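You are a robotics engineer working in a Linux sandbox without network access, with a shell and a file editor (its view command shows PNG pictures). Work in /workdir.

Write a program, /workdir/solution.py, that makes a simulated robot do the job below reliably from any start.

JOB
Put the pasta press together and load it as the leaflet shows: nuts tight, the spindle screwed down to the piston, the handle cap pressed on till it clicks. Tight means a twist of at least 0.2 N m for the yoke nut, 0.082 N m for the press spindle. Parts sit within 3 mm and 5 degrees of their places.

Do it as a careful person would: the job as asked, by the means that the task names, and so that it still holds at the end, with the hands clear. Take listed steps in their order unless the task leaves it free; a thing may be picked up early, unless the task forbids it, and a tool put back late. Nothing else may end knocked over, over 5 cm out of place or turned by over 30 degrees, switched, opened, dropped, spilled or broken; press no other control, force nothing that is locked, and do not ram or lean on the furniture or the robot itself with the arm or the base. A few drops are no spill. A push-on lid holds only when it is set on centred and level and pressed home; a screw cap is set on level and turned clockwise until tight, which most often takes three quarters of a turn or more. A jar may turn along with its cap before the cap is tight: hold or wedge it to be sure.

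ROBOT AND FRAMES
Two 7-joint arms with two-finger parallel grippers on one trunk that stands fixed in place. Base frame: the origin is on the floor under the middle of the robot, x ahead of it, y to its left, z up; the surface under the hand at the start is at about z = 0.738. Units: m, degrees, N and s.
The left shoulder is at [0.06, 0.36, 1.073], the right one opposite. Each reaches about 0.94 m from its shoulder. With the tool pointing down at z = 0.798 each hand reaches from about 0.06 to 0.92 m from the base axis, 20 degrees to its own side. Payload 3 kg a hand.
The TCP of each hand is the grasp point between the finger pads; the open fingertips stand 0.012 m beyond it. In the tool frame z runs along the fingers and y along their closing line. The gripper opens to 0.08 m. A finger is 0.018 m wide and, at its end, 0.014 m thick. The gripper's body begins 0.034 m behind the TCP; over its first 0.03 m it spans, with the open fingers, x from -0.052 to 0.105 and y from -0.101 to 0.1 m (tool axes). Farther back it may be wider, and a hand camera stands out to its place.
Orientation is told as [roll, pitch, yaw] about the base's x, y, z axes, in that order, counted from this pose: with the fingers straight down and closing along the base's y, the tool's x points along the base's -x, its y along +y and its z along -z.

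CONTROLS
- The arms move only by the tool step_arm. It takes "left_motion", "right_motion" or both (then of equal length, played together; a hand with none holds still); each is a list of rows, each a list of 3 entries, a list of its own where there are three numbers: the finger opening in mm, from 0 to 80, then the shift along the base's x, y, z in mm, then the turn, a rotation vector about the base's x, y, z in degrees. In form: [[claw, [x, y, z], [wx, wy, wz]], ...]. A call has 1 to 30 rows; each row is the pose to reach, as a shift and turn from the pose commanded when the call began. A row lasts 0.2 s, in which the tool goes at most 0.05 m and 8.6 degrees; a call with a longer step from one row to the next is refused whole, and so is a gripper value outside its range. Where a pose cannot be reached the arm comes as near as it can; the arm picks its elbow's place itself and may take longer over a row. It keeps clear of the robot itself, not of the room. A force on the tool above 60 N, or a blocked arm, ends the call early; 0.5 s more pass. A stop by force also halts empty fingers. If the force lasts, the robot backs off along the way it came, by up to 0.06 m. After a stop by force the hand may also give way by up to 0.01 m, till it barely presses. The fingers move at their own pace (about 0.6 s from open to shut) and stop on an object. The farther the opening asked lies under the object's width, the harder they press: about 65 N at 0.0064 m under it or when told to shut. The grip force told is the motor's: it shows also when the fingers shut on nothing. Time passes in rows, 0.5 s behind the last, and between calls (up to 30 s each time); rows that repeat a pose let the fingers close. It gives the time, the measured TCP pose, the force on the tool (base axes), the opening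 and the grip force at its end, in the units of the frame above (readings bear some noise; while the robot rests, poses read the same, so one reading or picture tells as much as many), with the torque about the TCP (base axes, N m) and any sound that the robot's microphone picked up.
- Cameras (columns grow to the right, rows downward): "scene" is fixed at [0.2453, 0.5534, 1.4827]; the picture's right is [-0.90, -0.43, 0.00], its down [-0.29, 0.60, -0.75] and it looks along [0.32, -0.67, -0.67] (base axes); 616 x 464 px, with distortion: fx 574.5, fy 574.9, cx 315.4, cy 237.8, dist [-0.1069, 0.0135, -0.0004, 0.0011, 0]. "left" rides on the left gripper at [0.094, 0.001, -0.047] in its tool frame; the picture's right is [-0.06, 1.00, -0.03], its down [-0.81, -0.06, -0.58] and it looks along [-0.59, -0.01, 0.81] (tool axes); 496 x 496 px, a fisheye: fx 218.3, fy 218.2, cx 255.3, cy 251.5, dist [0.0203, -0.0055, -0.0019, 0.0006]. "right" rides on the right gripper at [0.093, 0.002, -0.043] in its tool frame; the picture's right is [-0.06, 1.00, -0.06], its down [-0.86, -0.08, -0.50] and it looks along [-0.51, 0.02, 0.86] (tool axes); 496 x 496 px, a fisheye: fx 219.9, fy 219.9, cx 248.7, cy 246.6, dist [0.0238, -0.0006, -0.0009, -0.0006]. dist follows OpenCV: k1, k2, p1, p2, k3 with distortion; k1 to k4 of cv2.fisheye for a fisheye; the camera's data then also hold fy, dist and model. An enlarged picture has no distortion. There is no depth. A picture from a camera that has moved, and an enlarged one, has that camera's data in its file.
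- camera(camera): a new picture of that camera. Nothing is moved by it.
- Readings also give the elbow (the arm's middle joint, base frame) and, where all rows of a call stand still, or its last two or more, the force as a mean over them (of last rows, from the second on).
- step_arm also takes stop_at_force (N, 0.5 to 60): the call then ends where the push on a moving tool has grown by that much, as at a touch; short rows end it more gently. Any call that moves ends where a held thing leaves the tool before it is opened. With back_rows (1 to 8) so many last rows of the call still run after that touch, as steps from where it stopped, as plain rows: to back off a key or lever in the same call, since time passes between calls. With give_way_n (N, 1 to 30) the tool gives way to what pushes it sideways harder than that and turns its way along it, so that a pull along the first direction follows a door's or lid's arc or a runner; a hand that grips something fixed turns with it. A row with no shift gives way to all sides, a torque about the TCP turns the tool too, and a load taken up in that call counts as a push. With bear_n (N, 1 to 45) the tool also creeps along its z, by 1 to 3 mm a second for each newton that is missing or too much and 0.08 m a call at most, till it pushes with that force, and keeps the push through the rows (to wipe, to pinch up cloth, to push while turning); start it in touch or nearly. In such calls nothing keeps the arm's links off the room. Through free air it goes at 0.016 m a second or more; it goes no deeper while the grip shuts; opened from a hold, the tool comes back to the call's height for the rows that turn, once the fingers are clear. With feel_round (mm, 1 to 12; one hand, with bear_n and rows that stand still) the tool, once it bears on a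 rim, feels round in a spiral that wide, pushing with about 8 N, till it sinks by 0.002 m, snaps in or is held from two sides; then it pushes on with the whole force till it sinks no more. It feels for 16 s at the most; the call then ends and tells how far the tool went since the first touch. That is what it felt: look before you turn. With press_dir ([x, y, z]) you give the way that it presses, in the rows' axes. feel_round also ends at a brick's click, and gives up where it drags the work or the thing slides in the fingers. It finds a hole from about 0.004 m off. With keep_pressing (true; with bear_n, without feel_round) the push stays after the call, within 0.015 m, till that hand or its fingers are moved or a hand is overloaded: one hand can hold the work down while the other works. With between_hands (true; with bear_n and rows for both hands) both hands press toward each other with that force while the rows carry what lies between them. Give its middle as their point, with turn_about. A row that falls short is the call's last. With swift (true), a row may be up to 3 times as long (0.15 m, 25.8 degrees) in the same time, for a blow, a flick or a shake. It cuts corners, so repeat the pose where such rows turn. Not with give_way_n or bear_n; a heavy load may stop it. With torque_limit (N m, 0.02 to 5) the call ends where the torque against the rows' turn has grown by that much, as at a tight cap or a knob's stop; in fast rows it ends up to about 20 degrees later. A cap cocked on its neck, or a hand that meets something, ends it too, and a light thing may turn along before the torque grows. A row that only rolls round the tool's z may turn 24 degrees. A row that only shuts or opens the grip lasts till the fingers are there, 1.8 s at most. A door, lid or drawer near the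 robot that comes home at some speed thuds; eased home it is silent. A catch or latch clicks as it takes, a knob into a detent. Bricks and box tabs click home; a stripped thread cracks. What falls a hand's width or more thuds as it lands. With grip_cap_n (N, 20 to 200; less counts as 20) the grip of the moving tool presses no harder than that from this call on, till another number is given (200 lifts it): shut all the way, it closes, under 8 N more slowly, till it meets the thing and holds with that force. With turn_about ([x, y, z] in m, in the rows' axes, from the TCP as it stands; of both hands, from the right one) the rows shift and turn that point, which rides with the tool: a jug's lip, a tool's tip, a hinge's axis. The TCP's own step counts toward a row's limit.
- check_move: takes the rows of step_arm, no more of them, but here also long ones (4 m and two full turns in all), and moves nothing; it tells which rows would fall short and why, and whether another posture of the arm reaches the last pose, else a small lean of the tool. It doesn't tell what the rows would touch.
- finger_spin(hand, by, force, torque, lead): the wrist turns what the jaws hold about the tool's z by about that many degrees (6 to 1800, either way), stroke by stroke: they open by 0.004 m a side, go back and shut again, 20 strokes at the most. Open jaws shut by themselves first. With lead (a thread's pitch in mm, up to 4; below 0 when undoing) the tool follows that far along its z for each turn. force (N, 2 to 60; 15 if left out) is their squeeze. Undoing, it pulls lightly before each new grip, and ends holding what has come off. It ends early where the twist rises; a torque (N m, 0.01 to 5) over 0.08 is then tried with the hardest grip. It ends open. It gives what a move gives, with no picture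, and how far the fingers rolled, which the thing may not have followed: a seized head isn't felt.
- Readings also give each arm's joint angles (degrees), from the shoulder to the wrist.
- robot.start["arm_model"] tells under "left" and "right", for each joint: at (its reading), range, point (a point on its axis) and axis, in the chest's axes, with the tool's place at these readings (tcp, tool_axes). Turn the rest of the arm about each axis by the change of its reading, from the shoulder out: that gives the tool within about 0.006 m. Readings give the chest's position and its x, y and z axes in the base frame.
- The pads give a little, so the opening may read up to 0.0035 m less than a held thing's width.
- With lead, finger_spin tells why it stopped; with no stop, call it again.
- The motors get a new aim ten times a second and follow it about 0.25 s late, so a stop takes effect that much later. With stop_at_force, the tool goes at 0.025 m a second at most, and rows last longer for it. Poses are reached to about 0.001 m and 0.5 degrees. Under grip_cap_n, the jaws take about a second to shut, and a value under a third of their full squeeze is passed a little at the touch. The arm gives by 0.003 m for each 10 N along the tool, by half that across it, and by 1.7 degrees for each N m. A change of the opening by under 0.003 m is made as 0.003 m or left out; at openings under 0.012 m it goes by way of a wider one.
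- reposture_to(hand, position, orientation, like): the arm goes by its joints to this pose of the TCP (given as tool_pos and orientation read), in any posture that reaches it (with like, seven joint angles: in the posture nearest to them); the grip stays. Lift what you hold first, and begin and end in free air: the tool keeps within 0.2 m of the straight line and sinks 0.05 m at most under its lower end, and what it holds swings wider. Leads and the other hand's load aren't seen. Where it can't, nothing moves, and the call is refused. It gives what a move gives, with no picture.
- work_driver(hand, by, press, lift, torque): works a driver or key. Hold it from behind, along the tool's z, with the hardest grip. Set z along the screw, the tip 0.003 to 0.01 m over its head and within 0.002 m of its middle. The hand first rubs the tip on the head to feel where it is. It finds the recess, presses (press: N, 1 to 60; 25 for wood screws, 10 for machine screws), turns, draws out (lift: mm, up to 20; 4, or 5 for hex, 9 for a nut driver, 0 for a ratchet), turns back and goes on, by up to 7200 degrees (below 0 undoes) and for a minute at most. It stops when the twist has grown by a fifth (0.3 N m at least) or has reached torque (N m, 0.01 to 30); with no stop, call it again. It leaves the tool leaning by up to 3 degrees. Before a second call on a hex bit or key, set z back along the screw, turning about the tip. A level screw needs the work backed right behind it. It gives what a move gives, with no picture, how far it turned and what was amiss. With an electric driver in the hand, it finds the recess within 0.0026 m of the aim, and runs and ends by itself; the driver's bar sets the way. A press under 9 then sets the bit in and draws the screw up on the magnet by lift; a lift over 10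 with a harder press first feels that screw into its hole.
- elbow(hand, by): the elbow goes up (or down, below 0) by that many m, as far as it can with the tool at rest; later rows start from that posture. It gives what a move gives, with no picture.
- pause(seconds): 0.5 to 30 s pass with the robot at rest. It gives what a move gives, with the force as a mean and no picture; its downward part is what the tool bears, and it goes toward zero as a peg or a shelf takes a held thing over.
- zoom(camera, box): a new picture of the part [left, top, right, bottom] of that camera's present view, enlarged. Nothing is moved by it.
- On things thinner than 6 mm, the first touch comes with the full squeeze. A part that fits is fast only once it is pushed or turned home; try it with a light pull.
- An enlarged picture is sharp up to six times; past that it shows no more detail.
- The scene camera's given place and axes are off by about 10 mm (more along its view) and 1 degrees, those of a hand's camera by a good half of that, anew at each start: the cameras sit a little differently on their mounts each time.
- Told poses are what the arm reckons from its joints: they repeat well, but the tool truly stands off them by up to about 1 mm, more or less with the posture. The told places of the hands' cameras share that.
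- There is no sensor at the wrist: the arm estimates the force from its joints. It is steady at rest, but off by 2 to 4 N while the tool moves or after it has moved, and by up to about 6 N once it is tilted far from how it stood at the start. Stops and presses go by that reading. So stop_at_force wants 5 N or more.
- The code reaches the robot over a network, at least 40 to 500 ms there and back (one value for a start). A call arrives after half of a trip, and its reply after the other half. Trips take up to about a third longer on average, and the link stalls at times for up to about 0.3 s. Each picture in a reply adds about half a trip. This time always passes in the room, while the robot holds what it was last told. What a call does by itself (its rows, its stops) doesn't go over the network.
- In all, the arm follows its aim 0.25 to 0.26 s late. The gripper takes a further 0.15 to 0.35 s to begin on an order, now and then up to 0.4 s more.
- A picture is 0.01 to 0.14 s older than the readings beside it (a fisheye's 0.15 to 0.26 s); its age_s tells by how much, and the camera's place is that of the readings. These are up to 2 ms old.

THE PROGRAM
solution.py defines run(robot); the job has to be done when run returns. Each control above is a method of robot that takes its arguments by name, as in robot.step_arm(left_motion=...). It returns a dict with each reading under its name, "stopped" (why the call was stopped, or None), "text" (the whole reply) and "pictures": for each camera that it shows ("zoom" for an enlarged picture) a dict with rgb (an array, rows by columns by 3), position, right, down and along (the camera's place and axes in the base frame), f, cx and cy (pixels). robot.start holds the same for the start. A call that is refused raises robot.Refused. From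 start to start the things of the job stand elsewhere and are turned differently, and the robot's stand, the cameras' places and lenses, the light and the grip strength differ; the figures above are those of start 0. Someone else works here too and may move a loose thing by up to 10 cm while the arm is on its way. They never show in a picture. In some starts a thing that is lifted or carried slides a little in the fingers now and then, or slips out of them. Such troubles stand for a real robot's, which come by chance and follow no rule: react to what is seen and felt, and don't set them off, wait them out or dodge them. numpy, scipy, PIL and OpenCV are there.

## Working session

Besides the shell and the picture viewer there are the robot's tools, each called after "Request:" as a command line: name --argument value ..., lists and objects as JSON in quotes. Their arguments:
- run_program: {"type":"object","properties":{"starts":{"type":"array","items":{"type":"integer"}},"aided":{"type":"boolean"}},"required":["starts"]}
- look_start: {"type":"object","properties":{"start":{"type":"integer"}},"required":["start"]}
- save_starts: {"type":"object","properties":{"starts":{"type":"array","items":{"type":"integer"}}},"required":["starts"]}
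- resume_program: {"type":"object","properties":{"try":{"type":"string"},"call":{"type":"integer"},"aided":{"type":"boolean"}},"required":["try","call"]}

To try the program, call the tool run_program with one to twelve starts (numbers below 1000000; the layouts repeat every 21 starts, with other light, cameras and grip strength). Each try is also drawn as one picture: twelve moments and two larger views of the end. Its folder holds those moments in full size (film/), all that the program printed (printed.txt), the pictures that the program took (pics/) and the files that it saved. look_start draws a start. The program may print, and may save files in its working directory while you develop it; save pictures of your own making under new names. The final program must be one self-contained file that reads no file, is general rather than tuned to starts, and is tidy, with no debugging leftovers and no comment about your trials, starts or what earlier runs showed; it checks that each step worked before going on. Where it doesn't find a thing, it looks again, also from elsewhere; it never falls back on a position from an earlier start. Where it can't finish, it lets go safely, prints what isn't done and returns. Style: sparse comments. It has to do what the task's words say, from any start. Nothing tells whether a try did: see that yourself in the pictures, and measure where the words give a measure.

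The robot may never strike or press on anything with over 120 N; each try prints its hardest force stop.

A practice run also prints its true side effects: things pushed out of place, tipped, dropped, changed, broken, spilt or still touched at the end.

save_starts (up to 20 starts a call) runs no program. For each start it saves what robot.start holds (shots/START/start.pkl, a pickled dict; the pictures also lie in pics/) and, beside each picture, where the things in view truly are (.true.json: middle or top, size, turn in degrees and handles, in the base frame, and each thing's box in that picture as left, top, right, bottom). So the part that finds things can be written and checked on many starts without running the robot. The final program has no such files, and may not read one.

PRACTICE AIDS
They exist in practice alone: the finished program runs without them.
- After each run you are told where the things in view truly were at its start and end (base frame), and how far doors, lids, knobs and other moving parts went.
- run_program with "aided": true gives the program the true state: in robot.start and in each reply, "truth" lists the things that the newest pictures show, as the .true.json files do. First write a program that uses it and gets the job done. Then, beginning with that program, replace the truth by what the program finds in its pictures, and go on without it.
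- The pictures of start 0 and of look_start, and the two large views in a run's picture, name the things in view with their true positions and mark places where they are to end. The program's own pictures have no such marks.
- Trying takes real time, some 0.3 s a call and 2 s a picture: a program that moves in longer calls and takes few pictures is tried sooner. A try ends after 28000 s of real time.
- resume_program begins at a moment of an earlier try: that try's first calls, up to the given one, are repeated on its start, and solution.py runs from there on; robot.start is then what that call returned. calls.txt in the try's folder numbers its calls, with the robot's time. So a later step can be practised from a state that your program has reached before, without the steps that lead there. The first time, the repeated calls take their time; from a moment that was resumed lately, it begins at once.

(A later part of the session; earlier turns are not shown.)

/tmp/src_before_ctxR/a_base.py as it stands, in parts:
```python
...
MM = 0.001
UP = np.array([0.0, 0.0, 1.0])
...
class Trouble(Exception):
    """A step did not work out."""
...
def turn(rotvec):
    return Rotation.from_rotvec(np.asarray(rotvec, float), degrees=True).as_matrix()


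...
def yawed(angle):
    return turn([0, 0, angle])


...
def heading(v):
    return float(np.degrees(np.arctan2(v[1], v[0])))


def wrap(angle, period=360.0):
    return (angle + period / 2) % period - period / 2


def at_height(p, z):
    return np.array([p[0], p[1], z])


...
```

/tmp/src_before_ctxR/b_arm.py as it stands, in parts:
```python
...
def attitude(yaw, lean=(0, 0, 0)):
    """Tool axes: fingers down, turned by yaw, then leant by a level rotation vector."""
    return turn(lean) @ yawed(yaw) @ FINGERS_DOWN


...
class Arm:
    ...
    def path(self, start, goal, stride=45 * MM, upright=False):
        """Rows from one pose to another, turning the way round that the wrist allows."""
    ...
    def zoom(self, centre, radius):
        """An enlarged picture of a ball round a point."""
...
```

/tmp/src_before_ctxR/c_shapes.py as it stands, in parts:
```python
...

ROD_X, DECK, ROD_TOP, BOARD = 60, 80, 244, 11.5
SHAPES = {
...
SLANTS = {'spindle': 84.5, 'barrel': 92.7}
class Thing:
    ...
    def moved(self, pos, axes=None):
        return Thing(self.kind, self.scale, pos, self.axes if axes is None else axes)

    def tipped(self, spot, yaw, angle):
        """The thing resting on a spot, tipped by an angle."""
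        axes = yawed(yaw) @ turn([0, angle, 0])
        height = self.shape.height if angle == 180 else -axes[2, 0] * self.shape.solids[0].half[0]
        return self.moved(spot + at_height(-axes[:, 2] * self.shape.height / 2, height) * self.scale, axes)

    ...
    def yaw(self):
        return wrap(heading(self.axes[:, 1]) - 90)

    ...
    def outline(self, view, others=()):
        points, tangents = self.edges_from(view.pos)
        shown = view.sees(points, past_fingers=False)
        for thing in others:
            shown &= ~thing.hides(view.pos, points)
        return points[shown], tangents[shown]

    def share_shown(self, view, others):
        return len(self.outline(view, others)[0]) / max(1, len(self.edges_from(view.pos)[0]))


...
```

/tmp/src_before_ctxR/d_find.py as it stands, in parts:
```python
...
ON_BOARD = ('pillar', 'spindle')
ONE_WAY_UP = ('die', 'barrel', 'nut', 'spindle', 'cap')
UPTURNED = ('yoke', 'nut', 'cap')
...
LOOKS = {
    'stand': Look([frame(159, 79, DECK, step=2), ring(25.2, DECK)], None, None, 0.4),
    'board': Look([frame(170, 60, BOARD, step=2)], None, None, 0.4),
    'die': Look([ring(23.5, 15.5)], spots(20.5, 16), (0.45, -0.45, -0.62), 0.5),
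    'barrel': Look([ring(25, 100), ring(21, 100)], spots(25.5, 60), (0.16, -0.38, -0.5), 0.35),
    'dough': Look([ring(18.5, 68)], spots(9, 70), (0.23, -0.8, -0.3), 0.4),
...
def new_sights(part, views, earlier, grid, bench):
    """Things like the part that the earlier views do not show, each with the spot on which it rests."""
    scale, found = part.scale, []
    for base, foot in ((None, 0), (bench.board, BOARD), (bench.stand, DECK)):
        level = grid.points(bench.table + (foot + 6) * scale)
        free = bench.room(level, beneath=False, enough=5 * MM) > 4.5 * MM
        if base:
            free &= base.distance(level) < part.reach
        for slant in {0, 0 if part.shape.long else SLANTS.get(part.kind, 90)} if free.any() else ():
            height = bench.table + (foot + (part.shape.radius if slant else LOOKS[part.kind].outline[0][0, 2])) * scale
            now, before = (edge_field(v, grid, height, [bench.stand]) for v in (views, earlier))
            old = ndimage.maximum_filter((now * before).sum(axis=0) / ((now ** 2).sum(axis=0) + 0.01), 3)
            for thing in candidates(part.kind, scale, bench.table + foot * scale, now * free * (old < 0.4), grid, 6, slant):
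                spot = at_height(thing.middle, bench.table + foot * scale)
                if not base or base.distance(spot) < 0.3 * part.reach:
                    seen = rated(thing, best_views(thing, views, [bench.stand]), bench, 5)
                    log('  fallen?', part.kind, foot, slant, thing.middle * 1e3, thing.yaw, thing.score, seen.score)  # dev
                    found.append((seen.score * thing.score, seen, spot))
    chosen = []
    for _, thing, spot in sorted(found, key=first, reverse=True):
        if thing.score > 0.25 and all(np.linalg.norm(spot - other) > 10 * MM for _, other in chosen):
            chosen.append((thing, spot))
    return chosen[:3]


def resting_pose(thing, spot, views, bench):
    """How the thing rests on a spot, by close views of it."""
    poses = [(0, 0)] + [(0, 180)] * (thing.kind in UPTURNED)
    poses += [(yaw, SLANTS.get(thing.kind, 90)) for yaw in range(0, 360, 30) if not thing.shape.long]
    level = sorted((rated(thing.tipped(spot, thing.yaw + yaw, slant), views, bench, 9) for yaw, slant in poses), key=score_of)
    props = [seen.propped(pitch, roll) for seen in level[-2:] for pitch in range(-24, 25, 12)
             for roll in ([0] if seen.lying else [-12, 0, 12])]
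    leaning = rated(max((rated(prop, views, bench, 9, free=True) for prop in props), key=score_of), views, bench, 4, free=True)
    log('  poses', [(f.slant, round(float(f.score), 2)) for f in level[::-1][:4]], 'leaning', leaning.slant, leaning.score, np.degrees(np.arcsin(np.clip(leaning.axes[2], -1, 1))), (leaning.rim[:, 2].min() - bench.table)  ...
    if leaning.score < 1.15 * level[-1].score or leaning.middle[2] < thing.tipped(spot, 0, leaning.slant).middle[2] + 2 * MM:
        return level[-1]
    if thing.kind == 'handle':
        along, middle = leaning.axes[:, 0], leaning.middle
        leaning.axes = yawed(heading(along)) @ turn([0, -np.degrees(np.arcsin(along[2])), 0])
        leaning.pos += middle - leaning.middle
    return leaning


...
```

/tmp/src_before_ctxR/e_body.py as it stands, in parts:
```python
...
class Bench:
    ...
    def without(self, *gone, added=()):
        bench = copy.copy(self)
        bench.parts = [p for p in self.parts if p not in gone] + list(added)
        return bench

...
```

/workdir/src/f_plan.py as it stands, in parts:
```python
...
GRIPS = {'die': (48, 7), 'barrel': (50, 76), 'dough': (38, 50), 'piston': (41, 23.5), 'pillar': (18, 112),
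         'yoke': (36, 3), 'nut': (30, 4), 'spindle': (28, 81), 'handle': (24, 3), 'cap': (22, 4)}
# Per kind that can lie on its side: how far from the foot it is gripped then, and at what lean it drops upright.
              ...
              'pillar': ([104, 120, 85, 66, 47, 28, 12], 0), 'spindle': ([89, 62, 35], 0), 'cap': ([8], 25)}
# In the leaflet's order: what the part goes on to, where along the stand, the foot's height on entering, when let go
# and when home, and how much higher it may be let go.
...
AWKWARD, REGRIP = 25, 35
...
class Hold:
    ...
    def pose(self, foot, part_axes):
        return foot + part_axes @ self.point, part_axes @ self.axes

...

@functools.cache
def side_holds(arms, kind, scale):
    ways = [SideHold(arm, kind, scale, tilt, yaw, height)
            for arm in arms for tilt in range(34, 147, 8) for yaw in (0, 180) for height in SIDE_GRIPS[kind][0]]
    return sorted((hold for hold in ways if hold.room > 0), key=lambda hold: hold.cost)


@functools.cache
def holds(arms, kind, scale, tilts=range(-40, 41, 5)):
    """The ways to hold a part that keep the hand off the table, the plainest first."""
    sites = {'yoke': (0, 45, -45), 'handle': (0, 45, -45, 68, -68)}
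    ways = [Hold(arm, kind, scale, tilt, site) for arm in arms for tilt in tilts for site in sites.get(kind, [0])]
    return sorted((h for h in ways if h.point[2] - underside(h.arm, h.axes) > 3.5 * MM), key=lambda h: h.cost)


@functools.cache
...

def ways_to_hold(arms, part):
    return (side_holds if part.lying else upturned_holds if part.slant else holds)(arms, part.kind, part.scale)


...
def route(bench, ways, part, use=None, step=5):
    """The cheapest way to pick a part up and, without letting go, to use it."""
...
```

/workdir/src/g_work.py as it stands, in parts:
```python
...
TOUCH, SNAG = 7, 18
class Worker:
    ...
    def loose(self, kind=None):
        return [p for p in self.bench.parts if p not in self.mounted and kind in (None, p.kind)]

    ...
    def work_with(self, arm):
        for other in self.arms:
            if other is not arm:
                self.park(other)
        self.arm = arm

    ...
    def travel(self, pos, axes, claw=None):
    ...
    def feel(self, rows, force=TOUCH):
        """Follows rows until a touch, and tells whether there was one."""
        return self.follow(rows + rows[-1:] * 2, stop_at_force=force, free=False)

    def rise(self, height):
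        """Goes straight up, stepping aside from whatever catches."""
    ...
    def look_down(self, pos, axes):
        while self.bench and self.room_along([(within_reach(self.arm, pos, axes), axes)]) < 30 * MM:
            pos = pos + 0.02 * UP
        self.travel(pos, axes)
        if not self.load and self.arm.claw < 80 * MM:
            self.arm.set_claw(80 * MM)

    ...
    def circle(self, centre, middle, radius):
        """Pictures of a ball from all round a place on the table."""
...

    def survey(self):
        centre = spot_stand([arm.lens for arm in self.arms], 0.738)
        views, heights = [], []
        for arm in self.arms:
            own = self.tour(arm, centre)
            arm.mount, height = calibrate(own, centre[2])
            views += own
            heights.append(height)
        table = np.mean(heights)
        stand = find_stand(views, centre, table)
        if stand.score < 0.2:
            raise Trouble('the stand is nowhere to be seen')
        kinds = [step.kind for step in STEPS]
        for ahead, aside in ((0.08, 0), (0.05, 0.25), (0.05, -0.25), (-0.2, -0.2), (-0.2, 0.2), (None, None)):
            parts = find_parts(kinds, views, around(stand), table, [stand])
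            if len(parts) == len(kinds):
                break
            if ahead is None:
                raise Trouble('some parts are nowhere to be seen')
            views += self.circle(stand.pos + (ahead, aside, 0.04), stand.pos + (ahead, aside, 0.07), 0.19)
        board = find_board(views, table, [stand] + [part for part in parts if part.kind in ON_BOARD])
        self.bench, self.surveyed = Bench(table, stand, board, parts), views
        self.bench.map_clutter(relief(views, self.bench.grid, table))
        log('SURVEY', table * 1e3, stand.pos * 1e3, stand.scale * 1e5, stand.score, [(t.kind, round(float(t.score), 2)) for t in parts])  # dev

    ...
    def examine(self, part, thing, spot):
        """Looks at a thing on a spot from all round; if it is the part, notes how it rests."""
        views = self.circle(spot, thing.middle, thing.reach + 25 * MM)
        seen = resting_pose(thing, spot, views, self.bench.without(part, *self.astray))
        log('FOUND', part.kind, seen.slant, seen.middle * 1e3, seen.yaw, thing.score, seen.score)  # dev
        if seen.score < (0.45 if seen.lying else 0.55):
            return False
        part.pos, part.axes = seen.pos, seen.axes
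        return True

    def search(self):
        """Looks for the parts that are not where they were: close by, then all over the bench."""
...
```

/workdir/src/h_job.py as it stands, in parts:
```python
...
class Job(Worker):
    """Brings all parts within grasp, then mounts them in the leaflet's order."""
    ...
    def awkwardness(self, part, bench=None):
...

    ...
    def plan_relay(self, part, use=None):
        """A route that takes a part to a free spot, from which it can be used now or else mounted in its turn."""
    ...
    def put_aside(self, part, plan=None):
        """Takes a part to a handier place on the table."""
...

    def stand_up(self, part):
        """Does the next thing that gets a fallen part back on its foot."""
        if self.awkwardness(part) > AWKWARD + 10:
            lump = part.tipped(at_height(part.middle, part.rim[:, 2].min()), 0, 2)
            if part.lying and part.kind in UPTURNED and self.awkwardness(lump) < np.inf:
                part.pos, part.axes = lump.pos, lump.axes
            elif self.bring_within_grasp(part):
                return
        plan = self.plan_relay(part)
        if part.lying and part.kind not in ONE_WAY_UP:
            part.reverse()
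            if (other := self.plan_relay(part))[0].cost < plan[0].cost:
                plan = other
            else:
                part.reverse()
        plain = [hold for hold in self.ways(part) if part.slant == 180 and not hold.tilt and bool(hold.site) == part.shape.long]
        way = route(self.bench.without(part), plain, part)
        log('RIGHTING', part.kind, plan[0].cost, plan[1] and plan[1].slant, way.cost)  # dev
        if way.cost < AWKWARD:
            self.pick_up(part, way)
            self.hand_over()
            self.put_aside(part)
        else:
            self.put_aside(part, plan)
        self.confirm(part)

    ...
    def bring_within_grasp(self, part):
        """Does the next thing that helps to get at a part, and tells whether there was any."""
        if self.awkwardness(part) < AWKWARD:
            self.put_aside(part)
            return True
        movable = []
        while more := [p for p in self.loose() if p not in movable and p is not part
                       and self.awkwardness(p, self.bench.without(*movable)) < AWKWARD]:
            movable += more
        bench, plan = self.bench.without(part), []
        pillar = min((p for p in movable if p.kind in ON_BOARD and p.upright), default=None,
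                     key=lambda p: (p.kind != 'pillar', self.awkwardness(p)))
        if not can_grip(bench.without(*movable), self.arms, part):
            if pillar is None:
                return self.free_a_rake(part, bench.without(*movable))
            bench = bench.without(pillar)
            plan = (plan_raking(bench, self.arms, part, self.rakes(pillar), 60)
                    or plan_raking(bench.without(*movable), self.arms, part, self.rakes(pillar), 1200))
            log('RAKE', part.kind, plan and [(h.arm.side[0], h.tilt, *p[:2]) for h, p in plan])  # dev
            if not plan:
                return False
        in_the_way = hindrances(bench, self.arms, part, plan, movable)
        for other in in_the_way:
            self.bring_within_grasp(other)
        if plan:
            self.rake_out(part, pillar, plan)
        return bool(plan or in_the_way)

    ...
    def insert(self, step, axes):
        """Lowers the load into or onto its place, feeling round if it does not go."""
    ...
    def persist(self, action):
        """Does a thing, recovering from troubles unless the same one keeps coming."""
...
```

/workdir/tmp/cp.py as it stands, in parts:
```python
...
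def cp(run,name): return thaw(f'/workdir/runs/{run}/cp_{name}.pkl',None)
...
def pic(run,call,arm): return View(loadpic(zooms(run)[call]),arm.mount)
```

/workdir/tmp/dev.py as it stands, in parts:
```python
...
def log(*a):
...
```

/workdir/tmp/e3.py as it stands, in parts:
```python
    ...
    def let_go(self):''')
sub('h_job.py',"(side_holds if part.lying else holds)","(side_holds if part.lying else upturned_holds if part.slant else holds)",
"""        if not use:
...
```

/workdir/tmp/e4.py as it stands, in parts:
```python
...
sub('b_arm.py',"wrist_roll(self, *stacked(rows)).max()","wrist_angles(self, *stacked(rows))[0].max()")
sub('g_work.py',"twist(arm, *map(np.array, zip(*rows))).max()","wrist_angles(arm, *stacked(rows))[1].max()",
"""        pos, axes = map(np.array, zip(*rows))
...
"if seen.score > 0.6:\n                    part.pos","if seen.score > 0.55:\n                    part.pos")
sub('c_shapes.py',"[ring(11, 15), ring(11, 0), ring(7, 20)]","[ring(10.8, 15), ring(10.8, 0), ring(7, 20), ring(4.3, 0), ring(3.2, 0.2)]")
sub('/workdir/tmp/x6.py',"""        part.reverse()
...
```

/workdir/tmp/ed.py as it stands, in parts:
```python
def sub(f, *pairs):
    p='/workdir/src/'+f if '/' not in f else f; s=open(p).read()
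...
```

```bash
cd /workdir && python tmp/show.py 053_start97 1075 1081 1087; sed -n 13,112p src/d_find.py; sed -n 150,262p src/f_plan.py
```

```text
LOOKS = {
    'stand': Look([frame(159, 79, DECK, step=2), ring(25.2, DECK)], None, None, 0.4),
    'board': Look([frame(170, 60, BOARD, step=2)], None, None, 0.4),
    'die': Look([ring(23.5, 15.5)], spots(20.5, 16), (0.45, -0.45, -0.62), 0.5),
    'barrel': Look([ring(25, 100), ring(21, 100)], spots(25.5, 60), (0.16, -0.38, -0.5), 0.35),
    'dough': Look([ring(18.5, 68)], spots(9, 70), (0.23, -0.8, -0.3), 0.4),
    'piston': Look([ring(20, 37)], spots(10, 38), (0, 0, 0.17), 0.4),
    'pillar': Look([ring(9, 132), ring(5, 132)], np.vstack([spots(9.5, 50), spots(9.5, 100)]), (0, 0, -0.3), 0.33),
    'yoke': Look([frame(155.4, 35.4, 15.7, step=2)], frame(80, 24, 16, step=30)[:, :3], (0.8, 0, -0.75), 0.5),
    'nut': Look([ring(14.7, 16)], spots(10.5, 16), (0, 0.05, -1.05), 0.48),
    'spindle': Look([ring(13.8, 98)], spots(14.3, 89), (0, 0, -0.32), 0.24),
    'handle': Look([frame(48, 16, 8, -55, 2), frame(48, 16, 8, 55, 2)],
                   np.vstack([line((k * 38, 0, 16.3), (k * 74, 0, 16.3))[:, :3] for k in (-1, 1)]), (0.28, -0.3, -0.43), 0.38),
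    'cap': Look([ring(11, 15)], spots(5.6, 20), (0, 0.05, -1.0), 0.48),
}


def edge_field(views, grid, z, others=()):
    """The edge direction (as a doubled angle) on which the views agree at each cell of a level."""
    points = grid.points(z).astype(np.float32)
    field, seen = np.zeros((2, *grid.shape), np.float32), np.full(grid.shape, 0.7, np.float32)
    for view in views:
        level = blur(np.log(view.sample(view.rgb, view.project(points)).astype(np.float32) + 20), 0.8)
        gx, gy = (cv2.Sobel(level, cv2.CV_32F, 1 - k, k, scale=0.3) for k in (1, 0))
        xx, yy, xy = (np.einsum('ijk,ijk->ij', a, b) / 3 for a, b in ((gx, gx), (gy, gy), (gx, gy)))
        sparse = points[2::4, 2::4]
        sight = view.pos - sparse
        detail = view.sees(sparse) * np.clip(0.16 * sight[..., 2] / np.linalg.norm(sight, axis=-1) ** 3, 0, 1)
        for other in others:
            near = (detail > 0) & (np.linalg.norm(sparse - other.middle, axis=-1) < 1.3 * other.reach)
            detail[near] *= ~other.hides(view.pos, sparse[near])
        weight = cv2.resize(detail.astype(np.float32), grid.shape[::-1])
        field += np.stack([xx - yy, 2 * xy]) * (weight / (xx + yy + 0.006))
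        seen += weight
    return field / seen


def candidates(kind, scale, foot, field, grid, count, slant=0):
    """The places where the kind's level outline fits the edge field best."""
    edges, angles = np.vstack(LOOKS[kind].outline), range(0, 180, 3) if SHAPES[kind].long else [0]
    if slant:
        edges = np.hstack(Thing(kind, 1, np.zeros(3)).tipped(np.zeros(3), 0, slant).edges_from(1e4 * UP))
        edges, angles = edges[np.abs(edges[:, 5]) < 0.5], range(0, 360 if kind in ONE_WAY_UP else 180, 4)
    half = int(np.linalg.norm(edges[:, :2], axis=1).max() * scale / grid.step) + 4
    best, yaws = np.full(grid.shape, -1.0), np.zeros(grid.shape)
    for yaw in angles:
        cells = np.rint(edges[:, :3] @ yawed(yaw).T * scale / grid.step).astype(int) + half
        doubled = 2 * (np.arctan2(edges[:, 4], edges[:, 3]) + np.radians(yaw + 90))
        score = 0
        for layer, part in zip(field, (np.cos(doubled), np.sin(doubled))):
            stamp = np.zeros((2 * half + 1,) * 2, np.float32)
            np.add.at(stamp, (cells[:, 0], cells[:, 1]), part / len(edges))
            score = score + cv2.filter2D(layer, -1, blur(stamp, 1.1 if slant else 0.6), borderType=cv2.BORDER_CONSTANT)
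        yaws[score > best] = yaw
        best = np.maximum(best, score)
    peaks = np.argwhere((best == ndimage.maximum_filter(best, int(16 * MM / grid.step))) & (best > 0.01))
    found = []
    for i, j in sorted(peaks, key=lambda p: -best[p[0], p[1]])[:count]:
        found.append(Thing(kind, scale, np.zeros(3)).tipped(grid.place((i, j), foot), yaws[i, j], slant))
        found[-1].score = best[i, j]
    return found


def tint_of(thing, views, table, others=()):
    """Log red, blue and brightness of a thing against those of the table round it."""
    flank = [s.middle + (s.half + 0.3) * (-0.8, y, z) for s in thing.shape.solids for y in (-0.6, 0.6) for z in (-0.5, 0.5)]
    upright = thing.moved(thing.middle - np.linalg.norm(thing.middle - thing.pos) * UP, yawed(thing.yaw))
    thing, points = (thing, thing.world(flank)) if thing.lying else (upright, upright.world(LOOKS[thing.kind].spots))
    around = Grid(thing.pos - 0.1, thing.pos + 0.1, 0.01).points(table).reshape(-1, 3)
    tints = []
    for view in views:
        shown, bare = view.sees(points, past_fingers=False), view.sees(around)
        for other in (thing, *others):
            shown &= ~other.hides(view.pos, points)
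        if shown.any() and bare.sum() > 20:
            own, ground = (np.log(view.sample(view.rgb, view.project(p)[None])[0] + 8.0)
                           @ np.array([[1, 0, 1 / 3], [-1, -1, 1 / 3], [0, 1, 1 / 3]]) for p in (points[shown], around[bare]))
            ground = ground[ground[:, 2] + ground[:, 1] >= np.median(ground[:, 2] + ground[:, 1])]
            tints.append(own - np.median(ground, axis=0))
    return np.median(np.vstack(tints), axis=0) if tints else np.zeros(3)


def best_views(thing, views, others=(), count=8):
    showing = [v for v in views if v.sees(thing.middle) and not any(o.hides(v.pos, thing.middle) for o in others)]
    return sorted(showing, key=lambda v: np.linalg.norm(v.pos - thing.middle) / v.focal[0])[:count]


def level_ways(thing):
    """The ways in which a thing can move on a level surface so that it shows."""
    return SLIDE + [swing(UP, thing.reach / thing.scale)] * bool(thing.shape.long or thing.lying)


def likeness(thing, views, table, others, leeway=1.0):
    """About 1 for a fitted thing with the outline and the colour of its kind."""
    look = LOOKS[thing.kind]
    colourful = np.hypot(*look.tint[:2])
    spread = leeway * np.array([0.07 + 0.2 * look.tint[0], 0.08 + 0.5 * colourful, 0.35])
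    return thing.score / look.fit * np.exp(-0.15 * (((tint_of(thing, views, table, others) - look.tint) / spread) ** 2).sum())


    if bench.stand.distance(rim).min() > 3 * MM or bench.stand.local(part.middle)[2] > DECK:
        return np.zeros(3)
    ways = all_yaws(30) @ yawed(part.yaw)[:, 0]
    least = min(3 * MM, bench.room(rim, beneath=False).min() - 0.5 * MM)
    for length in np.arange(5, 160, 5) * MM:
        ways = [w for w in ways if bench.room(rim + w * length, beneath=False).min() > least]
        for way in ways:
            if bench.stand.distance(rim + way * length).min() > 6 * MM:
                return way * length
    return None


def route(bench, ways, part, use=None, step=5):
    """The cheapest way to pick a part up and, without letting go, to use it."""
    best = NO_ROUTE
    for hold in ways if way_out(bench, part) is not None else ():
        if hold.cost < best.cost:
            cost, taken = hold.easiest(bench, part, step=step)
            if hold.cost + cost < best.cost:
                more, put = use(hold) if use else (0, None)
                best = min(best, Route(hold.cost + cost + more, hold, taken, put), key=first)
    return best


def free_spots(bench, part):
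    """Places on the bare table where the part could stand for a while, the handiest first."""
    middle = at_height((0.52, bench.stand.pos[1] / 2), bench.table)
    spots = Grid(middle - (0.14, 0.36, 0), middle + (0.16, 0.36, 0), 0.02).points(bench.table).reshape(-1, 3)
    ranked = []
    for yaw in range(0, 360 if part.lying else 180 if part.shape.long else 1, 30):
        model = part.tipped(np.zeros(3), yaw, part.slant)
        rim = spots[:, None] + model.rim[::2]
        room = bench.room(rim, enough=0.11).min(axis=1) * bench.bare[bench.grid.cell(rim)].all(axis=1)
        ranked += [(0.2 * apart(s, middle) - r, model.moved(s + model.pos)) for s, r in zip(spots, room) if r > 20 * MM]
    chosen = []
    for _, there in sorted(ranked, key=first):
        if all(apart(there.middle, c.middle) > 0.05 or abs(wrap(there.yaw - c.yaw)) > 40 for c in chosen):
            chosen.append(there)
            yield there


def picks_of(bench, ways, part):
    return sorted((way for hold in ways if (way := route(bench, [hold], part)).cost < np.inf), key=first)


def relay(bench, picks, spots, onward):
    """The cheapest route to one of the spots, with what it costs to go on from there, and that spot."""
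    best = (np.inf, NO_ROUTE, None)
    for rank, there in enumerate(itertools.islice(spots, 40) if picks else ()):
        if picks[0].cost + rank / 2 + 8 >= best[0]:
            break
        more = onward(there) + rank / 2
        for pick in picks:
            if pick.cost + more < best[0]:
                cost, put = pick.hold.easiest(bench, there)
                best = min(best, (pick.cost + cost + more, pick._replace(cost=pick.cost + cost + more, put=put), there), key=first)
    return best[1:]


def plan_righting(bench, arms, part, picks):
    """A route that stands a lying part up on a free spot, or first lays it down the right way round for that."""
    spots = [part.tipped(spot.pos, 0, SIDE_GRIPS[part.kind][1])
             for spot in itertools.islice(free_spots(bench, part.moved(part.pos, np.eye(3))), 12)]
    plan = relay(bench, picks, spots, lambda there: 0)
    if plan[0].cost < 45 or not spots:
        return plan
    stand_up = functools.cache(lambda hold: (min(hold.easiest(bench, spot, step=15)[0] for spot in spots), None))
    ways = [hold for hold in side_holds(arms, part.kind, part.scale) if hold.cost < 2 and hold.axes[2, 2] < 0]
    detour = relay(bench, picks, free_spots(bench, part), lambda there: 20 + route(bench, ways, there, stand_up).cost)
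    return min(plan, detour, key=lambda choice: choice[0].cost)


# A push on a part: at which site along it, in which direction against its axis, and how far.
Push = namedtuple('Push', 'site angle length')
Stroke = namedtuple('Stroke', 'cost start way axes')
LEANS = [np.zeros(3)] + [yawed(k) @ (angle, 0, 0) for angle in (4, 9, 16, 25) for k in range(0, 360, 45)]


def pushes_on(part):
    if not (part.shape.long or part.lying):
        return [Push(0, angle, length * MM) for length in (34, 14) for angle in range(0, 360, 20)]
    end = round(0.4 * part.shape.height) if part.lying else 62
    return ([Push(0, angle, length * MM) for length in (34, 14) for angle in range(0, 360, 90)]
            + [Push(site, angle, 0.36 * end * MM) for site in (end, -end) for angle in (90, 270)])


def site_on(part, site):
    return part.middle + yawed(part.yaw)[:, 0] * site * part.scale


def pushed(part, push, share=1.0):
    """Where a push leaves the part; pushed off its middle, it swings about its other end."""
    way = yawed(part.yaw + push.angle) @ (push.length * share, 0, 0)
    if not push.site:
        return part.moved(part.pos + way)
    pivot = site_on(part, -push.site)
    spin = yawed(heading(part.middle + way / 2 - pivot) - heading(part.middle - pivot))
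    return part.moved(pivot + spin @ (part.pos - pivot), spin @ part.axes)


def first_touch(part, push, shaft, table):
    """Where the foot of a pillar with this axis is when it meets the part."""
    ahead, radius = yawed(part.yaw + push.angle)[:, 0], 9 * part.scale
    if part.lying:
        extent, height = part.shape.radius if push.angle % 180 else part.shape.height / 2, part.shape.radius
    else:
        across = part.shape.long and push.angle % 180
        extent = (8 if part.kind == 'handle' and push.site else GRIPS[part.kind][0] / 2) if across else part.shape.radius
        height = 2 * part.shape.solids[0].half[2]
    extent += max(0.0, shaft @ ahead / shaft[2]) * height
    foot = site_on(part, push.site) - ahead * (extent * part.scale + radius)
    return at_height(foot, table + 3.5 * MM + radius * np.hypot(*shaft[:2]))
```

View /workdir/tmp/a.png

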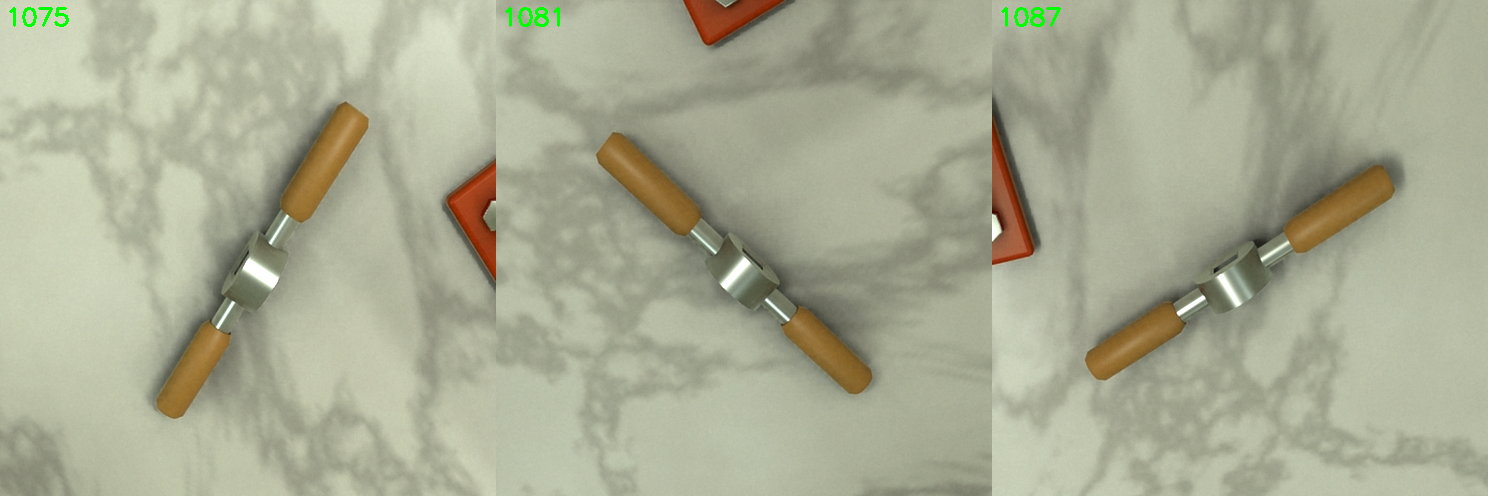

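```bash
cd /workdir && grep -n "\.lying\|ONE_WAY_UP\|UPTURNED\|SIDE_GRIPS" src/*.py | grep -v "^src/[gh]" | cut -c1-60 | awk -F: '{printf "%s:%s ", substr($1,5,1),$2}'; echo; sed -n 5,84p src/e_body.py; sed -n 263,371p src/f_plan.py; cat tmp/cp.py
```

```text
c:178 c:249 c:270 d:10 d:11 d:55 d:80 d:102 d:179 d:215 d:219 f:9 f:34 f:80 f:85 f:91 f:112 f:179 f:211 f:229 f:231 f:253 f:280 f:282 
class Bench:
    """The table and all that is on it."""

    def __init__(self, table, stand, board, parts):
        self.table, self.stand, self.board, self.parts = table, stand, board, parts
        self.grid = Grid((0.28, stand.pos[1] - 0.65), (1.12, stand.pos[1] + 0.65), 4 * MM)
        self.clutter = self.bare = None
        self.snags = []

    @property
    def things(self):
        return [self.stand, self.board, *self.parts]

    def without(self, *gone, added=()):
        bench = copy.copy(self)
        bench.parts = [p for p in self.parts if p not in gone] + list(added)
        return bench

    def leaflet(self, floor, heights, aside):
        """Heights of a card that leans at the back of the table, of which the pictures show only a band."""
        x, y = np.moveaxis(((floor - self.stand.pos) @ yawed(wrap(self.stand.yaw - 90, 180)))[..., :2], -1, 0)
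        band = (heights > 20 * MM) & (x > (0.06 if aside else 0.12)) & (np.abs(y - aside) < 0.35)
        if band.sum() < 50:
            return np.full(heights.shape, -1.0)
        terms = np.column_stack([np.ones(band.sum()), y[band], heights[band]])
        plane = np.array([np.median(x[band] - 0.5 * heights[band]), 0, 0.5])
        for soft in (10 * MM, 3 * MM):
            plane = least_squares(lambda p: terms @ p - x[band], plane, loss='cauchy', f_scale=soft).x
        on_plane = y[band][np.abs(terms @ plane - x[band]) < 5 * MM]
        log('LEAFLET', aside, band.sum(), len(on_plane), plane, np.percentile(on_plane, (99.5, 0.5)))  # dev
        if len(on_plane) < 120 or not 0.25 < plane[2] < 0.9:
            return np.full(heights.shape, -1.0)
        left, right = np.percentile(on_plane, (99.5, 0.5))
        return np.where((y < left + 0.02) & (y > right - 0.02), (x - plane[0] - plane[1] * y) / plane[2], -1)

    def map_clutter(self, heights):
        """Notes the bare table, and the distance from whatever is no part of the press."""
        floor = self.grid.points(self.table)
        leaflet = np.max([self.leaflet(floor, heights, aside) for aside in (-0.7, 0, 0.7)], axis=0)
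        gap = np.min([thing.distance(floor) for thing in self.things], axis=0)
        shaded = (gap < 40 * MM) | (np.linalg.norm(floor - self.stand.pos, axis=-1) < 0.27)
        heights[(shaded & (heights < 45 * MM)) | (gap < 16 * MM) | (self.stand.distance(floor) < 40 * MM)] = 0
        bare = ndimage.binary_fill_holes(ndimage.binary_closing(heights == 0, iterations=12))
        self.bare = ndimage.binary_erosion(bare, iterations=8)
        heights[ndimage.distance_transform_edt(~bare) * self.grid.step > 0.06] = -1
        heights = np.where(leaflet > -0.12, leaflet + 6 * MM, heights)
        heights[heights < 12 * MM] = -1
        self.clutter = ndimage.distance_transform_edt(np.minimum(heights, 0.29)[..., None] < np.arange(0, 0.4, 6 * MM),
                                                      sampling=(4 * MM, 4 * MM, 6 * MM)).astype(np.float32)

    def room(self, points, radii=0.0, beneath=True, enough=50 * MM):
        """How much room balls have."""
        level = np.clip(np.rint((points[..., 2] - self.table) / (6 * MM)).astype(int), 0, self.clutter.shape[2] - 1)
        radii = np.broadcast_to(radii, level.shape)
        room = np.minimum(self.clutter[(*self.grid.cell(points), level)] + 4 * MM - radii, enough)
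        for thing in self.things:
            offset = np.maximum(points - thing.middle, (-9, -9, 0 if beneath else -9))
            near = np.einsum('...k,...k', offset, offset) < (1.1 * thing.reach + radii + room) ** 2
            if near.any():
                room[near] = np.minimum(room[near], thing.distance(points[near], beneath) - radii[near])
        return room


def balls(start, end, count, radius):
    return np.column_stack([np.linspace(start, end, count), np.full(count, radius)]) * MM


ARM_SPAN = 0.7135
REST = np.array([0.33, 0.5, 1.15])
FINGER = np.array([(x, y, 8.5, 4.5) for x in (-5.5, 5.5) for y in (3.5, 10.5)]
                  + [(0, 7, 2, 9), (0, 7, -8, 9), (0, 14, -22, 13)]) * MM
PALM = np.vstack([balls((x, -91, -46), (x, 91, -46), 14, 14) for x in (-7, 7)]
                 + [balls((-41, y, -58), (-41, y, -82), 3, 14) for y in (-8, 8)]
                 + [balls((x, 45, -125), (x, 67, -122), 2, 24) for x in (-13, 13)]
                 + [balls((0, -80, -66), (0, 80, -66), 10, 26), balls((0, -77, -88), (0, 77, -88), 9, 30),
                    balls((30, 0, -103), (85, 0, -76), 7, 10), balls((0, 0, -128), (0, 0, -248), 6, 46)])
WRIST = np.vstack([balls((0, -9, 0), (0, 85, 0), 6, 54), balls((30, 0, 0), (58, 0, 0), 2, 54)])
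FOREARM = np.vstack([balls((-40, 88, 0), (-140, 70, 0), 5, 44), balls((-175, 35, 0), (-215, 5, 0), 2, 62),
                     balls((-260, 0, 0), (-340, 0, 0), 3, 64)])


def room_for(bench, part, push):
    """How much room a part has after a push; none if it meets something on the way."""
    room = bench.room(np.array([pushed(part, push, share).rim for share in (0, 0.3, 0.6, 0.9, 1.1)]), beneath=False).min(axis=1)
    clear = room[1:].min() >= min(5 * MM, room[0] - 0.2 * MM) and bench.bare[bench.grid.cell(pushed(part, push).middle)]
    return max(room[-1], 5 * MM) * clear


def plan_stroke(bench, hold, part, push):
    """How a held pillar can make a push."""
    ahead = yawed(part.yaw + push.angle)[:, 0]
    way = ahead * push.length
    best = Stroke(30, None, way, None)
    room = room_for(bench, part, push)
    for lean in LEANS if room else ():
        lean = yawed(heading(ahead)) @ lean
        shaft = turn(lean) @ UP
        overhang = max(0.0, shaft @ ahead) * (1 if part.lying else part.shape.height / part.shape.radius)
        cost = np.linalg.norm(lean) / 3 + 20 * overhang + 0.02 / room
        if cost + 3 >= best.cost or (overhang > 0.1 and part.shape.height > 30 and not part.lying):
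            continue
        start = first_touch(part, push, shaft, bench.table)
        feet = np.array([start - 5 * MM * ahead, start + way, start + way / 2])
        tight = bench.room(feet[:, None] + np.arange(0, 0.2, 0.008)[:, None] * shaft, 9 * part.scale, beneath=False).min() / MM
        choices = turn(lean) @ all_yaws(15)
        costs = np.full(len(choices), cost + 10 / tight if tight > 2 else np.inf)
        for foot in (feet[0], feet[1], feet[0] + 0.09 * shaft):
            left = costs < best.cost
            if left.any():
                costs[left] += hold.costs(bench, foot, choices[left], 0) / 3
        for k in np.flatnonzero(costs < best.cost):
            pos, axes = hold.pose(start, choices[k])
            costs[k] += 6 * bench.stand.hides(pos + axes @ hold.arm.bracket[0], part.rim).mean()
        best = min(best, Stroke(costs.min(), start, way, choices[costs.argmin()]), key=first)
    return best if best.start is not None else best._replace(cost=np.inf)


def can_grip(bench, arms, part):
    choices = symmetric_axes(part, 15)
    for arm in arms:
        ways = [hold for hold in ways_to_hold(arms, part) if hold.arm is arm and hold.tilt % 10 == 0]
        pos, axes = (np.concatenate(stack) for stack in zip(*(hold.pose(part.pos, choices) for hold in ways)))
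        costs = pose_costs(bench, arm, pos, axes, ways[0].opening, 40 * MM) + np.repeat([h.cost for h in ways], len(choices))
        if costs.min() < AWKWARD - 3:
            return way_out(bench, part) is not None
    return False


def hidden_by(stand, part):
    """How far (mm) a part has to go to come out beside the stand or from under it."""
    aside, ahead, _ = stand.local(part.middle)
    return max(0, min(160 - abs(aside), 50 - ahead if part.reach > 60 * MM else 160))


def plan_raking(bench, arms, part, rakes, budget):
    """Holds of a pillar and pushes that bring a part to where it can be gripped; rakes tells what each hold costs."""
    order = itertools.count()
    queues, reached, tried = defaultdict(list), set(), Counter()

    def cell(thing, size):
        return *np.rint((thing.middle - part.middle)[:2] / (size * MM)), round(thing.yaw / (0.7 * size))

    def note(plans, here):
        for push in pushes_on(here):
            there = pushed(here, push)
            guess = min(plans.values(), key=first)[0] + 0.7 * hidden_by(bench.stand, there)
            if cell(there, 13) not in reached and room_for(bench, here, push):
                heapq.heappush(queues[cell(there, 40)], (guess, next(order), plans, here, push))

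    note({hold: (cost, []) for hold, cost in rakes.items()}, part)
    while budget and any(queues.values()):
        region = min((r for r in queues if queues[r]), key=lambda r: queues[r][0][0] + 6 * tried[r])
        plans, here, push = heapq.heappop(queues[region])[2:]
        there = pushed(here, push)
        if cell(there, 13) in reached:
            continue
        budget -= 1
        tried[region] += 1
        least, cheapest = min(plans.values(), key=first)
        onward = {}
        for hold, plan in plans.items():
            cost, strokes = min(plan, (least + REGRIP, cheapest), key=first)
            onward[hold] = (cost + 8 + plan_stroke(bench, hold, here, push).cost, strokes + [(hold, push)])
        least, cheapest = min(onward.values(), key=first)
        if least < np.inf:
            if can_grip(bench, arms, there):
                log('raking budget left', budget, least)  # dev
                return cheapest
            reached.add(cell(there, 13))
            note(onward, there)
    return None


def raking_works(bench, arms, part, plan):
    for hold, push in plan:
        if plan_stroke(bench, hold, part, push).cost == np.inf:
            return False
        part = pushed(part, push)
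    return can_grip(bench, arms, part)


def hindrances(bench, arms, part, plan, movable):
    """Those of the movable parts that have to go before a part can be raked out and gripped."""
    gone = list(movable)
    for other in sorted(movable, key=lambda o: -apart(o.pos, part.pos)):
        rest = [o for o in gone if o is not other]
        if raking_works(bench.without(*rest), arms, part, plan):
            gone = rest
    return gone
"""load a checkpoint offline: from cp import *; j=cp('025_start9','trouble66')"""
import os,sys,glob
os.environ['OMP_NUM_THREADS']=os.environ['OPENBLAS_NUM_THREADS']='1'
sys.path.insert(0,'/workdir/tmp')
from dv import *
os.chdir('/workdir/tmp')
_src=''.join(open(f).read() for f in sorted(glob.glob('/workdir/src/*.py')))+open('/workdir/tmp/dev.py').read()
G={'__name__':'sol'}; exec(compile(_src,'/workdir/solution.py','exec'),G); globals().update({k:v for k,v in G.items() if not k.startswith('__')})
G['log']=lambda *a:print(*[round(float(x), 2) if isinstance(x, (float, np.floating)) else x for x in a])
def cp(run,name): return thaw(f'/workdir/runs/{run}/cp_{name}.pkl',None)
from show import zooms
def pic(run,call,arm): return View(loadpic(zooms(run)[call]),arm.mount)
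```

```bash
cd /workdir && python - <<'E'
import sys; sys.path.insert(0,'tmp')
from ed import *
sub('c_shapes.py',
'''        """The thing resting on a spot, tipped by an angle."""
        axes = yawed(yaw) @ turn([0, angle, 0])
        height = self.shape.height if angle == 180 else -axes[2, 0] * self.shape.solids[0].half[0]
''','''        """The thing resting on a spot, tipped by an angle; a long thing tips about its length."""
        axes = yawed(yaw) @ turn([angle, 0, 0] if self.shape.long else [0, angle, 0])
        flank = HUB / 2 if self.kind == 'handle' else self.shape.solids[0].half[1]
        height = self.shape.height if angle == 180 else flank * np.sin(np.radians(angle))
''',
"ROD_X, DECK, ROD_TOP, BOARD = 60, 80, 244, 11.5","ROD_X, DECK, ROD_TOP, BOARD, HUB = 60, 80, 244, 11.5, 24",
"        return wrap(heading(self.axes[:, 1]) - 90)","        return heading(self.axes[:, 0]) if self.shape.long else wrap(heading(self.axes[:, 1]) - 90)",
'''    @property
    def slant(self):''','''    @property
    def on_edge(self):
        return self.lying and self.shape.long

    @property
    def slant(self):''')
sub('d_find.py',
"ONE_WAY_UP = ('die', 'barrel', 'nut', 'spindle', 'cap')","ONE_WAY_UP = ('die', 'barrel', 'yoke', 'nut', 'spindle', 'cap')",
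'''    upright = thing.moved(thing.middle - np''','''    if thing.on_edge:
        flank = [(x, thing.shape.solids[-1].half[1] + 0.3, 8) for x in (-65, -55, -45, 45, 55, 65)]
    upright = thing.moved(thing.middle - np''',
'''        for slant in {0, 0 if part.shape.long else SLANTS.get(part.kind, 90)} if free.any() else ():
            height = bench.table + (foot + (part.shape.radius if slant else LOOKS[part.kind].outline[0][0, 2])) * scale
''','''        for slant in (0, SLANTS.get(part.kind, 90)) if free.any() else ():
            aslant = {'yoke': 2 * part.shape.breadth, 'handle': HUB / 2}.get(part.kind, part.shape.radius)
            height = bench.table + (foot + (aslant if slant else LOOKS[part.kind].outline[0][0, 2])) * scale
''',
"for yaw in range(0, 360, 30) if not thing.shape.long]","for yaw in range(0, 360, 180 if thing.shape.long else 30)]",
"    if thing.kind == 'handle':\n        along","    if thing.kind == 'handle' and not leaning.lying:\n        along")
sub('f_plan.py',
"'handle': (24, 3)","'handle': (HUB, 3)",
'''# In the leaflet's order''','''# Per long kind that stands on edge: how far up its side and over its foot the fingertips begin to roll it over.
ROLLS = {'handle': (2, 14), 'yoke': (10, 33)}
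# In the leaflet's order''',
'''def ways_to_hold(arms, part):
    return (side_holds if part.lying else upturned_holds if part.slant else holds)(arms, part.kind, part.scale)
''','''@functools.cache
def rolling_holds(arms, kind, scale):
    """Where the shut fingers go to roll a part off its edge."""
    ways = [copy.copy(hold) for hold in holds(arms, kind, scale) if abs(hold.site) > (50 if kind == 'handle' else 0)]
    spin = turn([-90, 0, 0])
    for hold in ways:
        hold.point = spin @ (hold.point - GRIPS[kind][1] * scale * UP) + np.r_[0, ROLLS[kind]] * scale
        hold.axes, hold.opening, hold.cost = spin @ hold.axes, 0, abs(hold.tilt) / 3
    return ways


def ways_to_hold(arms, part):
    ways = rolling_holds if part.on_edge else side_holds if part.lying else upturned_holds if part.slant else holds
    return ways(arms, part.kind, part.scale)
''',
"    end = round(0.4 * part.shape.height) if part.lying else 62","    end = 62 if part.shape.long else round(0.4 * part.shape.height)",
"    if part.lying:\n        extent, height","    if part.lying and not part.on_edge:\n        extent, height")
sub('h_job.py',
'''    def stand_up(self, part):
''','''    def roll_over(self, part):
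        """Rolls a part off its edge with the shut fingers."""
        way = route(self.bench.without(part), self.ways(part), part)
        if way.cost == np.inf:
            raise Trouble(f'the {part.kind} cannot be rolled off its edge')
        log('ROLL', part.kind, way.cost, way.hold.tilt, way.hold.site)  # dev
        self.work_with(way.hold.arm)
        arm, (pos, axes) = self.arm, way.hold.pose(part.pos, way.taken)
        self.travel(pos + 30 * MM * UP, axes, claw=0)
        self.feel(arm.path((arm.pos, arm.axes), (pos, axes), 2 * MM), SNAG)
        self.feel(arm.path((arm.pos, arm.axes), (arm.pos - 25 * MM * at_height(part.axes[:, 2], 0), axes), 2 * MM), SNAG)
        self.rise(40 * MM)
        self.astray.append(part)
        self.search()

    def stand_up(self, part):
''',
"            if part.lying and part.kind in UPTURNED and self.awkwardness(lump) < np.inf:","            if part.lying and part.kind in ('nut', 'cap') and self.awkwardness(lump) < np.inf:",
'''        plan = self.plan_relay(part)
        if part.lying and''','''        if part.on_edge:
            return self.roll_over(part)
        plan = self.plan_relay(part)
        if part.lying and''',
'''        if self.awkwardness(part) < AWKWARD:
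            self.put_aside(part)
''','''        if self.awkwardness(part) < AWKWARD:
            (self.roll_over if part.on_edge else self.put_aside)(part)
''')
sub('g_work.py',
'''    def survey(self):''','''    def peer(self, middle, radius):
        """Pictures of a ball that look in under the stand from its front."""
        views = []
        for aside, yaw in ((-20, -55), (0, 40), (20, 55)):
            ahead = wrap(self.bench.stand.yaw - 90, 180) + aside
            axes = attitude(ahead + yaw - aside)
            self.look_down(at_height(middle, self.bench.table + 0.19) - 0.3 * yawed(ahead)[:, 0] - 0.094 * axes[:, 0], axes)
            views.append(self.arm.zoom(middle, radius))
        return views

    def survey(self):''',
'''        """Looks at a thing on a spot from all round; if it is the part, notes how it rests."""
        views = self.circle(spot, thing.middle, thing.reach + 25 * MM)
''','''        """Looks at a thing on a spot from all round; if it is the part, notes how it rests."""
        views = self.circle(spot, thing.middle, thing.reach + 25 * MM)
        if sum(thing.share_shown(view, [self.bench.stand]) for view in views) < 1.8:
            views += self.peer(thing.middle, thing.reach + 25 * MM)
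''')
E
grep -n "def sees" -A12 src/a_base.py; cat > tmp/t16.py <<'E'
from cp import *
j=cp('053_start97','trouble1098'); arm=j.arms[0]
part=j.loose('handle')[0]
views=[pic('053_start97',c,arm) for c in (1068,1075,1081,1087)]
spot=at_height(part.middle,j.bench.table)
s=resting_pose(part,spot,views,j.bench.without(part)); print(s.slant,s.middle,s.yaw,s.score)
part.pos,part.axes=s.pos,s.axes
w=route(j.bench.without(part),j.ways(part),part); print(w.cost,w.hold.site,w.hold.tilt,w.hold.pose(part.pos,w.taken),j.bench.table)
E
python tmp/t16.py; grep CHECKPOINT runs/053_start97/log.txt runs/053_start92/log.txt | grep trouble | awk '{printf "%s ", $2}'
```

```text
108:    def sees(self, points, past_fingers=True):
109-        """Whether points lie in the picture and clear of the hand's own outline."""
110-        px = self.project(points)
111-        size = np.array(self.rgb.shape[1::-1])
112-        inside = np.all((px > 2) & (px < size - 3), axis=-1)
113-        if self.fisheye:
114-            inside &= np.linalg.norm(px - self.centre, axis=-1) < 0.485 * size[0]
115-        p = (points - self.pos) @ self.axes
116-        inside &= p[..., 1] < 0.9 * p[..., 2]
117-        if past_fingers:
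118-            inside &= (p[..., 1] < 0.25 * p[..., 2]) | (np.abs(p[..., 0]) < 0.28 * p[..., 2])
119-        return inside
120-
  poses [(90, 1.2), (90, 1.19), (0, 0.57)] leaning 90 1.19 [-0.01 89.99 -0.  ] -3.61
90 [0.64 0.01 0.76] 97.32517095859536 1.195476762036676
1.9125426032409132 -68 0 (array([ 0.65, -0.05,  0.77]), array([[ 0.13, -0.99,  0.  ],
       [-0.99, -0.13,  0.  ],
       [ 0.  ,  0.  , -1.  ]])) 0.746768852525982
trouble242 trouble359 trouble499 trouble1037 trouble1098 trouble1160 trouble1232 trouble1248 trouble1306 trouble1363 trouble1430 trouble1485 trouble1539 trouble329 trouble529 trouble720 
```

```bash
cd /workdir && cat > tmp/x10.py <<'E'
_co = Job.carry_out
def _carry(self):
    self.persist(self.recover)
    _co(self)
Job.carry_out = _carry
E
tmp/build 053_start97 trouble1037 tmp/x10.py
```

```text
CHECKPOINT trouble1037 call 1037
```

Request:
resume_program --try "053_start97" --call 1037

```text
start 97: the program ran to its end; ended at 2534 s after 171 calls; force stops 0; side effects: none; picture: runs/054_start97/film.png
truly, at the start (base frame, m): bronze die middle [0.687, 0.236, 0.754], turned -37.0 degrees; press barrel middle [0.851, 0.462, 0.794], turned 26.0 degrees; roll of stiff dough middle [0.846, 0.273, 0.78], turned 102.0 degrees; press piston middle [0.764, 0.026, 0.765], turned 47.0 degrees; press pillar middle [0.812, -0.029, 0.82], turned 80.0 degrees; press pillar middle [0.811, -0.115, 0.82], turned -138.0 degrees; press yoke middle [0.635, 0.354, 0.759], turned -135.0 degrees; press handle middle [0.555, -0.051, 0.754], turned -67.0 degrees; yoke nut middle [0.633, 0.155, 0.754], turned 39.0 degrees; yoke nut middle [0.829, 0.16, 0.754], turned 152.0 degrees; press spindle middle [0.823, -0.153, 0.816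], turned 177.0 degrees; handle cap middle [0.557, 0.232, 0.756], turned 116.0 degrees
truly, at the end (base frame, m): bronze die middle [0.75, 0.183, 0.824], turned -50.0 degrees; press barrel middle [0.75, 0.183, 0.869], turned 76.0 degrees; roll of stiff dough middle [0.752, 0.183, 0.865], turned 97.0 degrees; press piston middle [0.751, 0.183, 0.916], turned 115.0 degrees; press pillar middle [0.762, 0.239, 0.885], turned 57.0 degrees; press pillar middle [0.738, 0.128, 0.885], turned -143.0 degrees; press yoke middle [0.75, 0.183, 0.959], turned 78.0 degrees; press handle middle [0.75, 0.183, 1.034], turned -71.0 degrees; yoke nut middle [0.738, 0.128, 0.971], turned 113.0 degrees; yoke nut middle [0.762, 0.239, 0.971], turned 156.0 degrees; press spindle middle [0.75, 0.183, 0.992], turned -69.0 degrees; handle cap middle [0.75, 0.183, 1.051], turned 119.0 degrees
The pasta press is put together and loaded.
```

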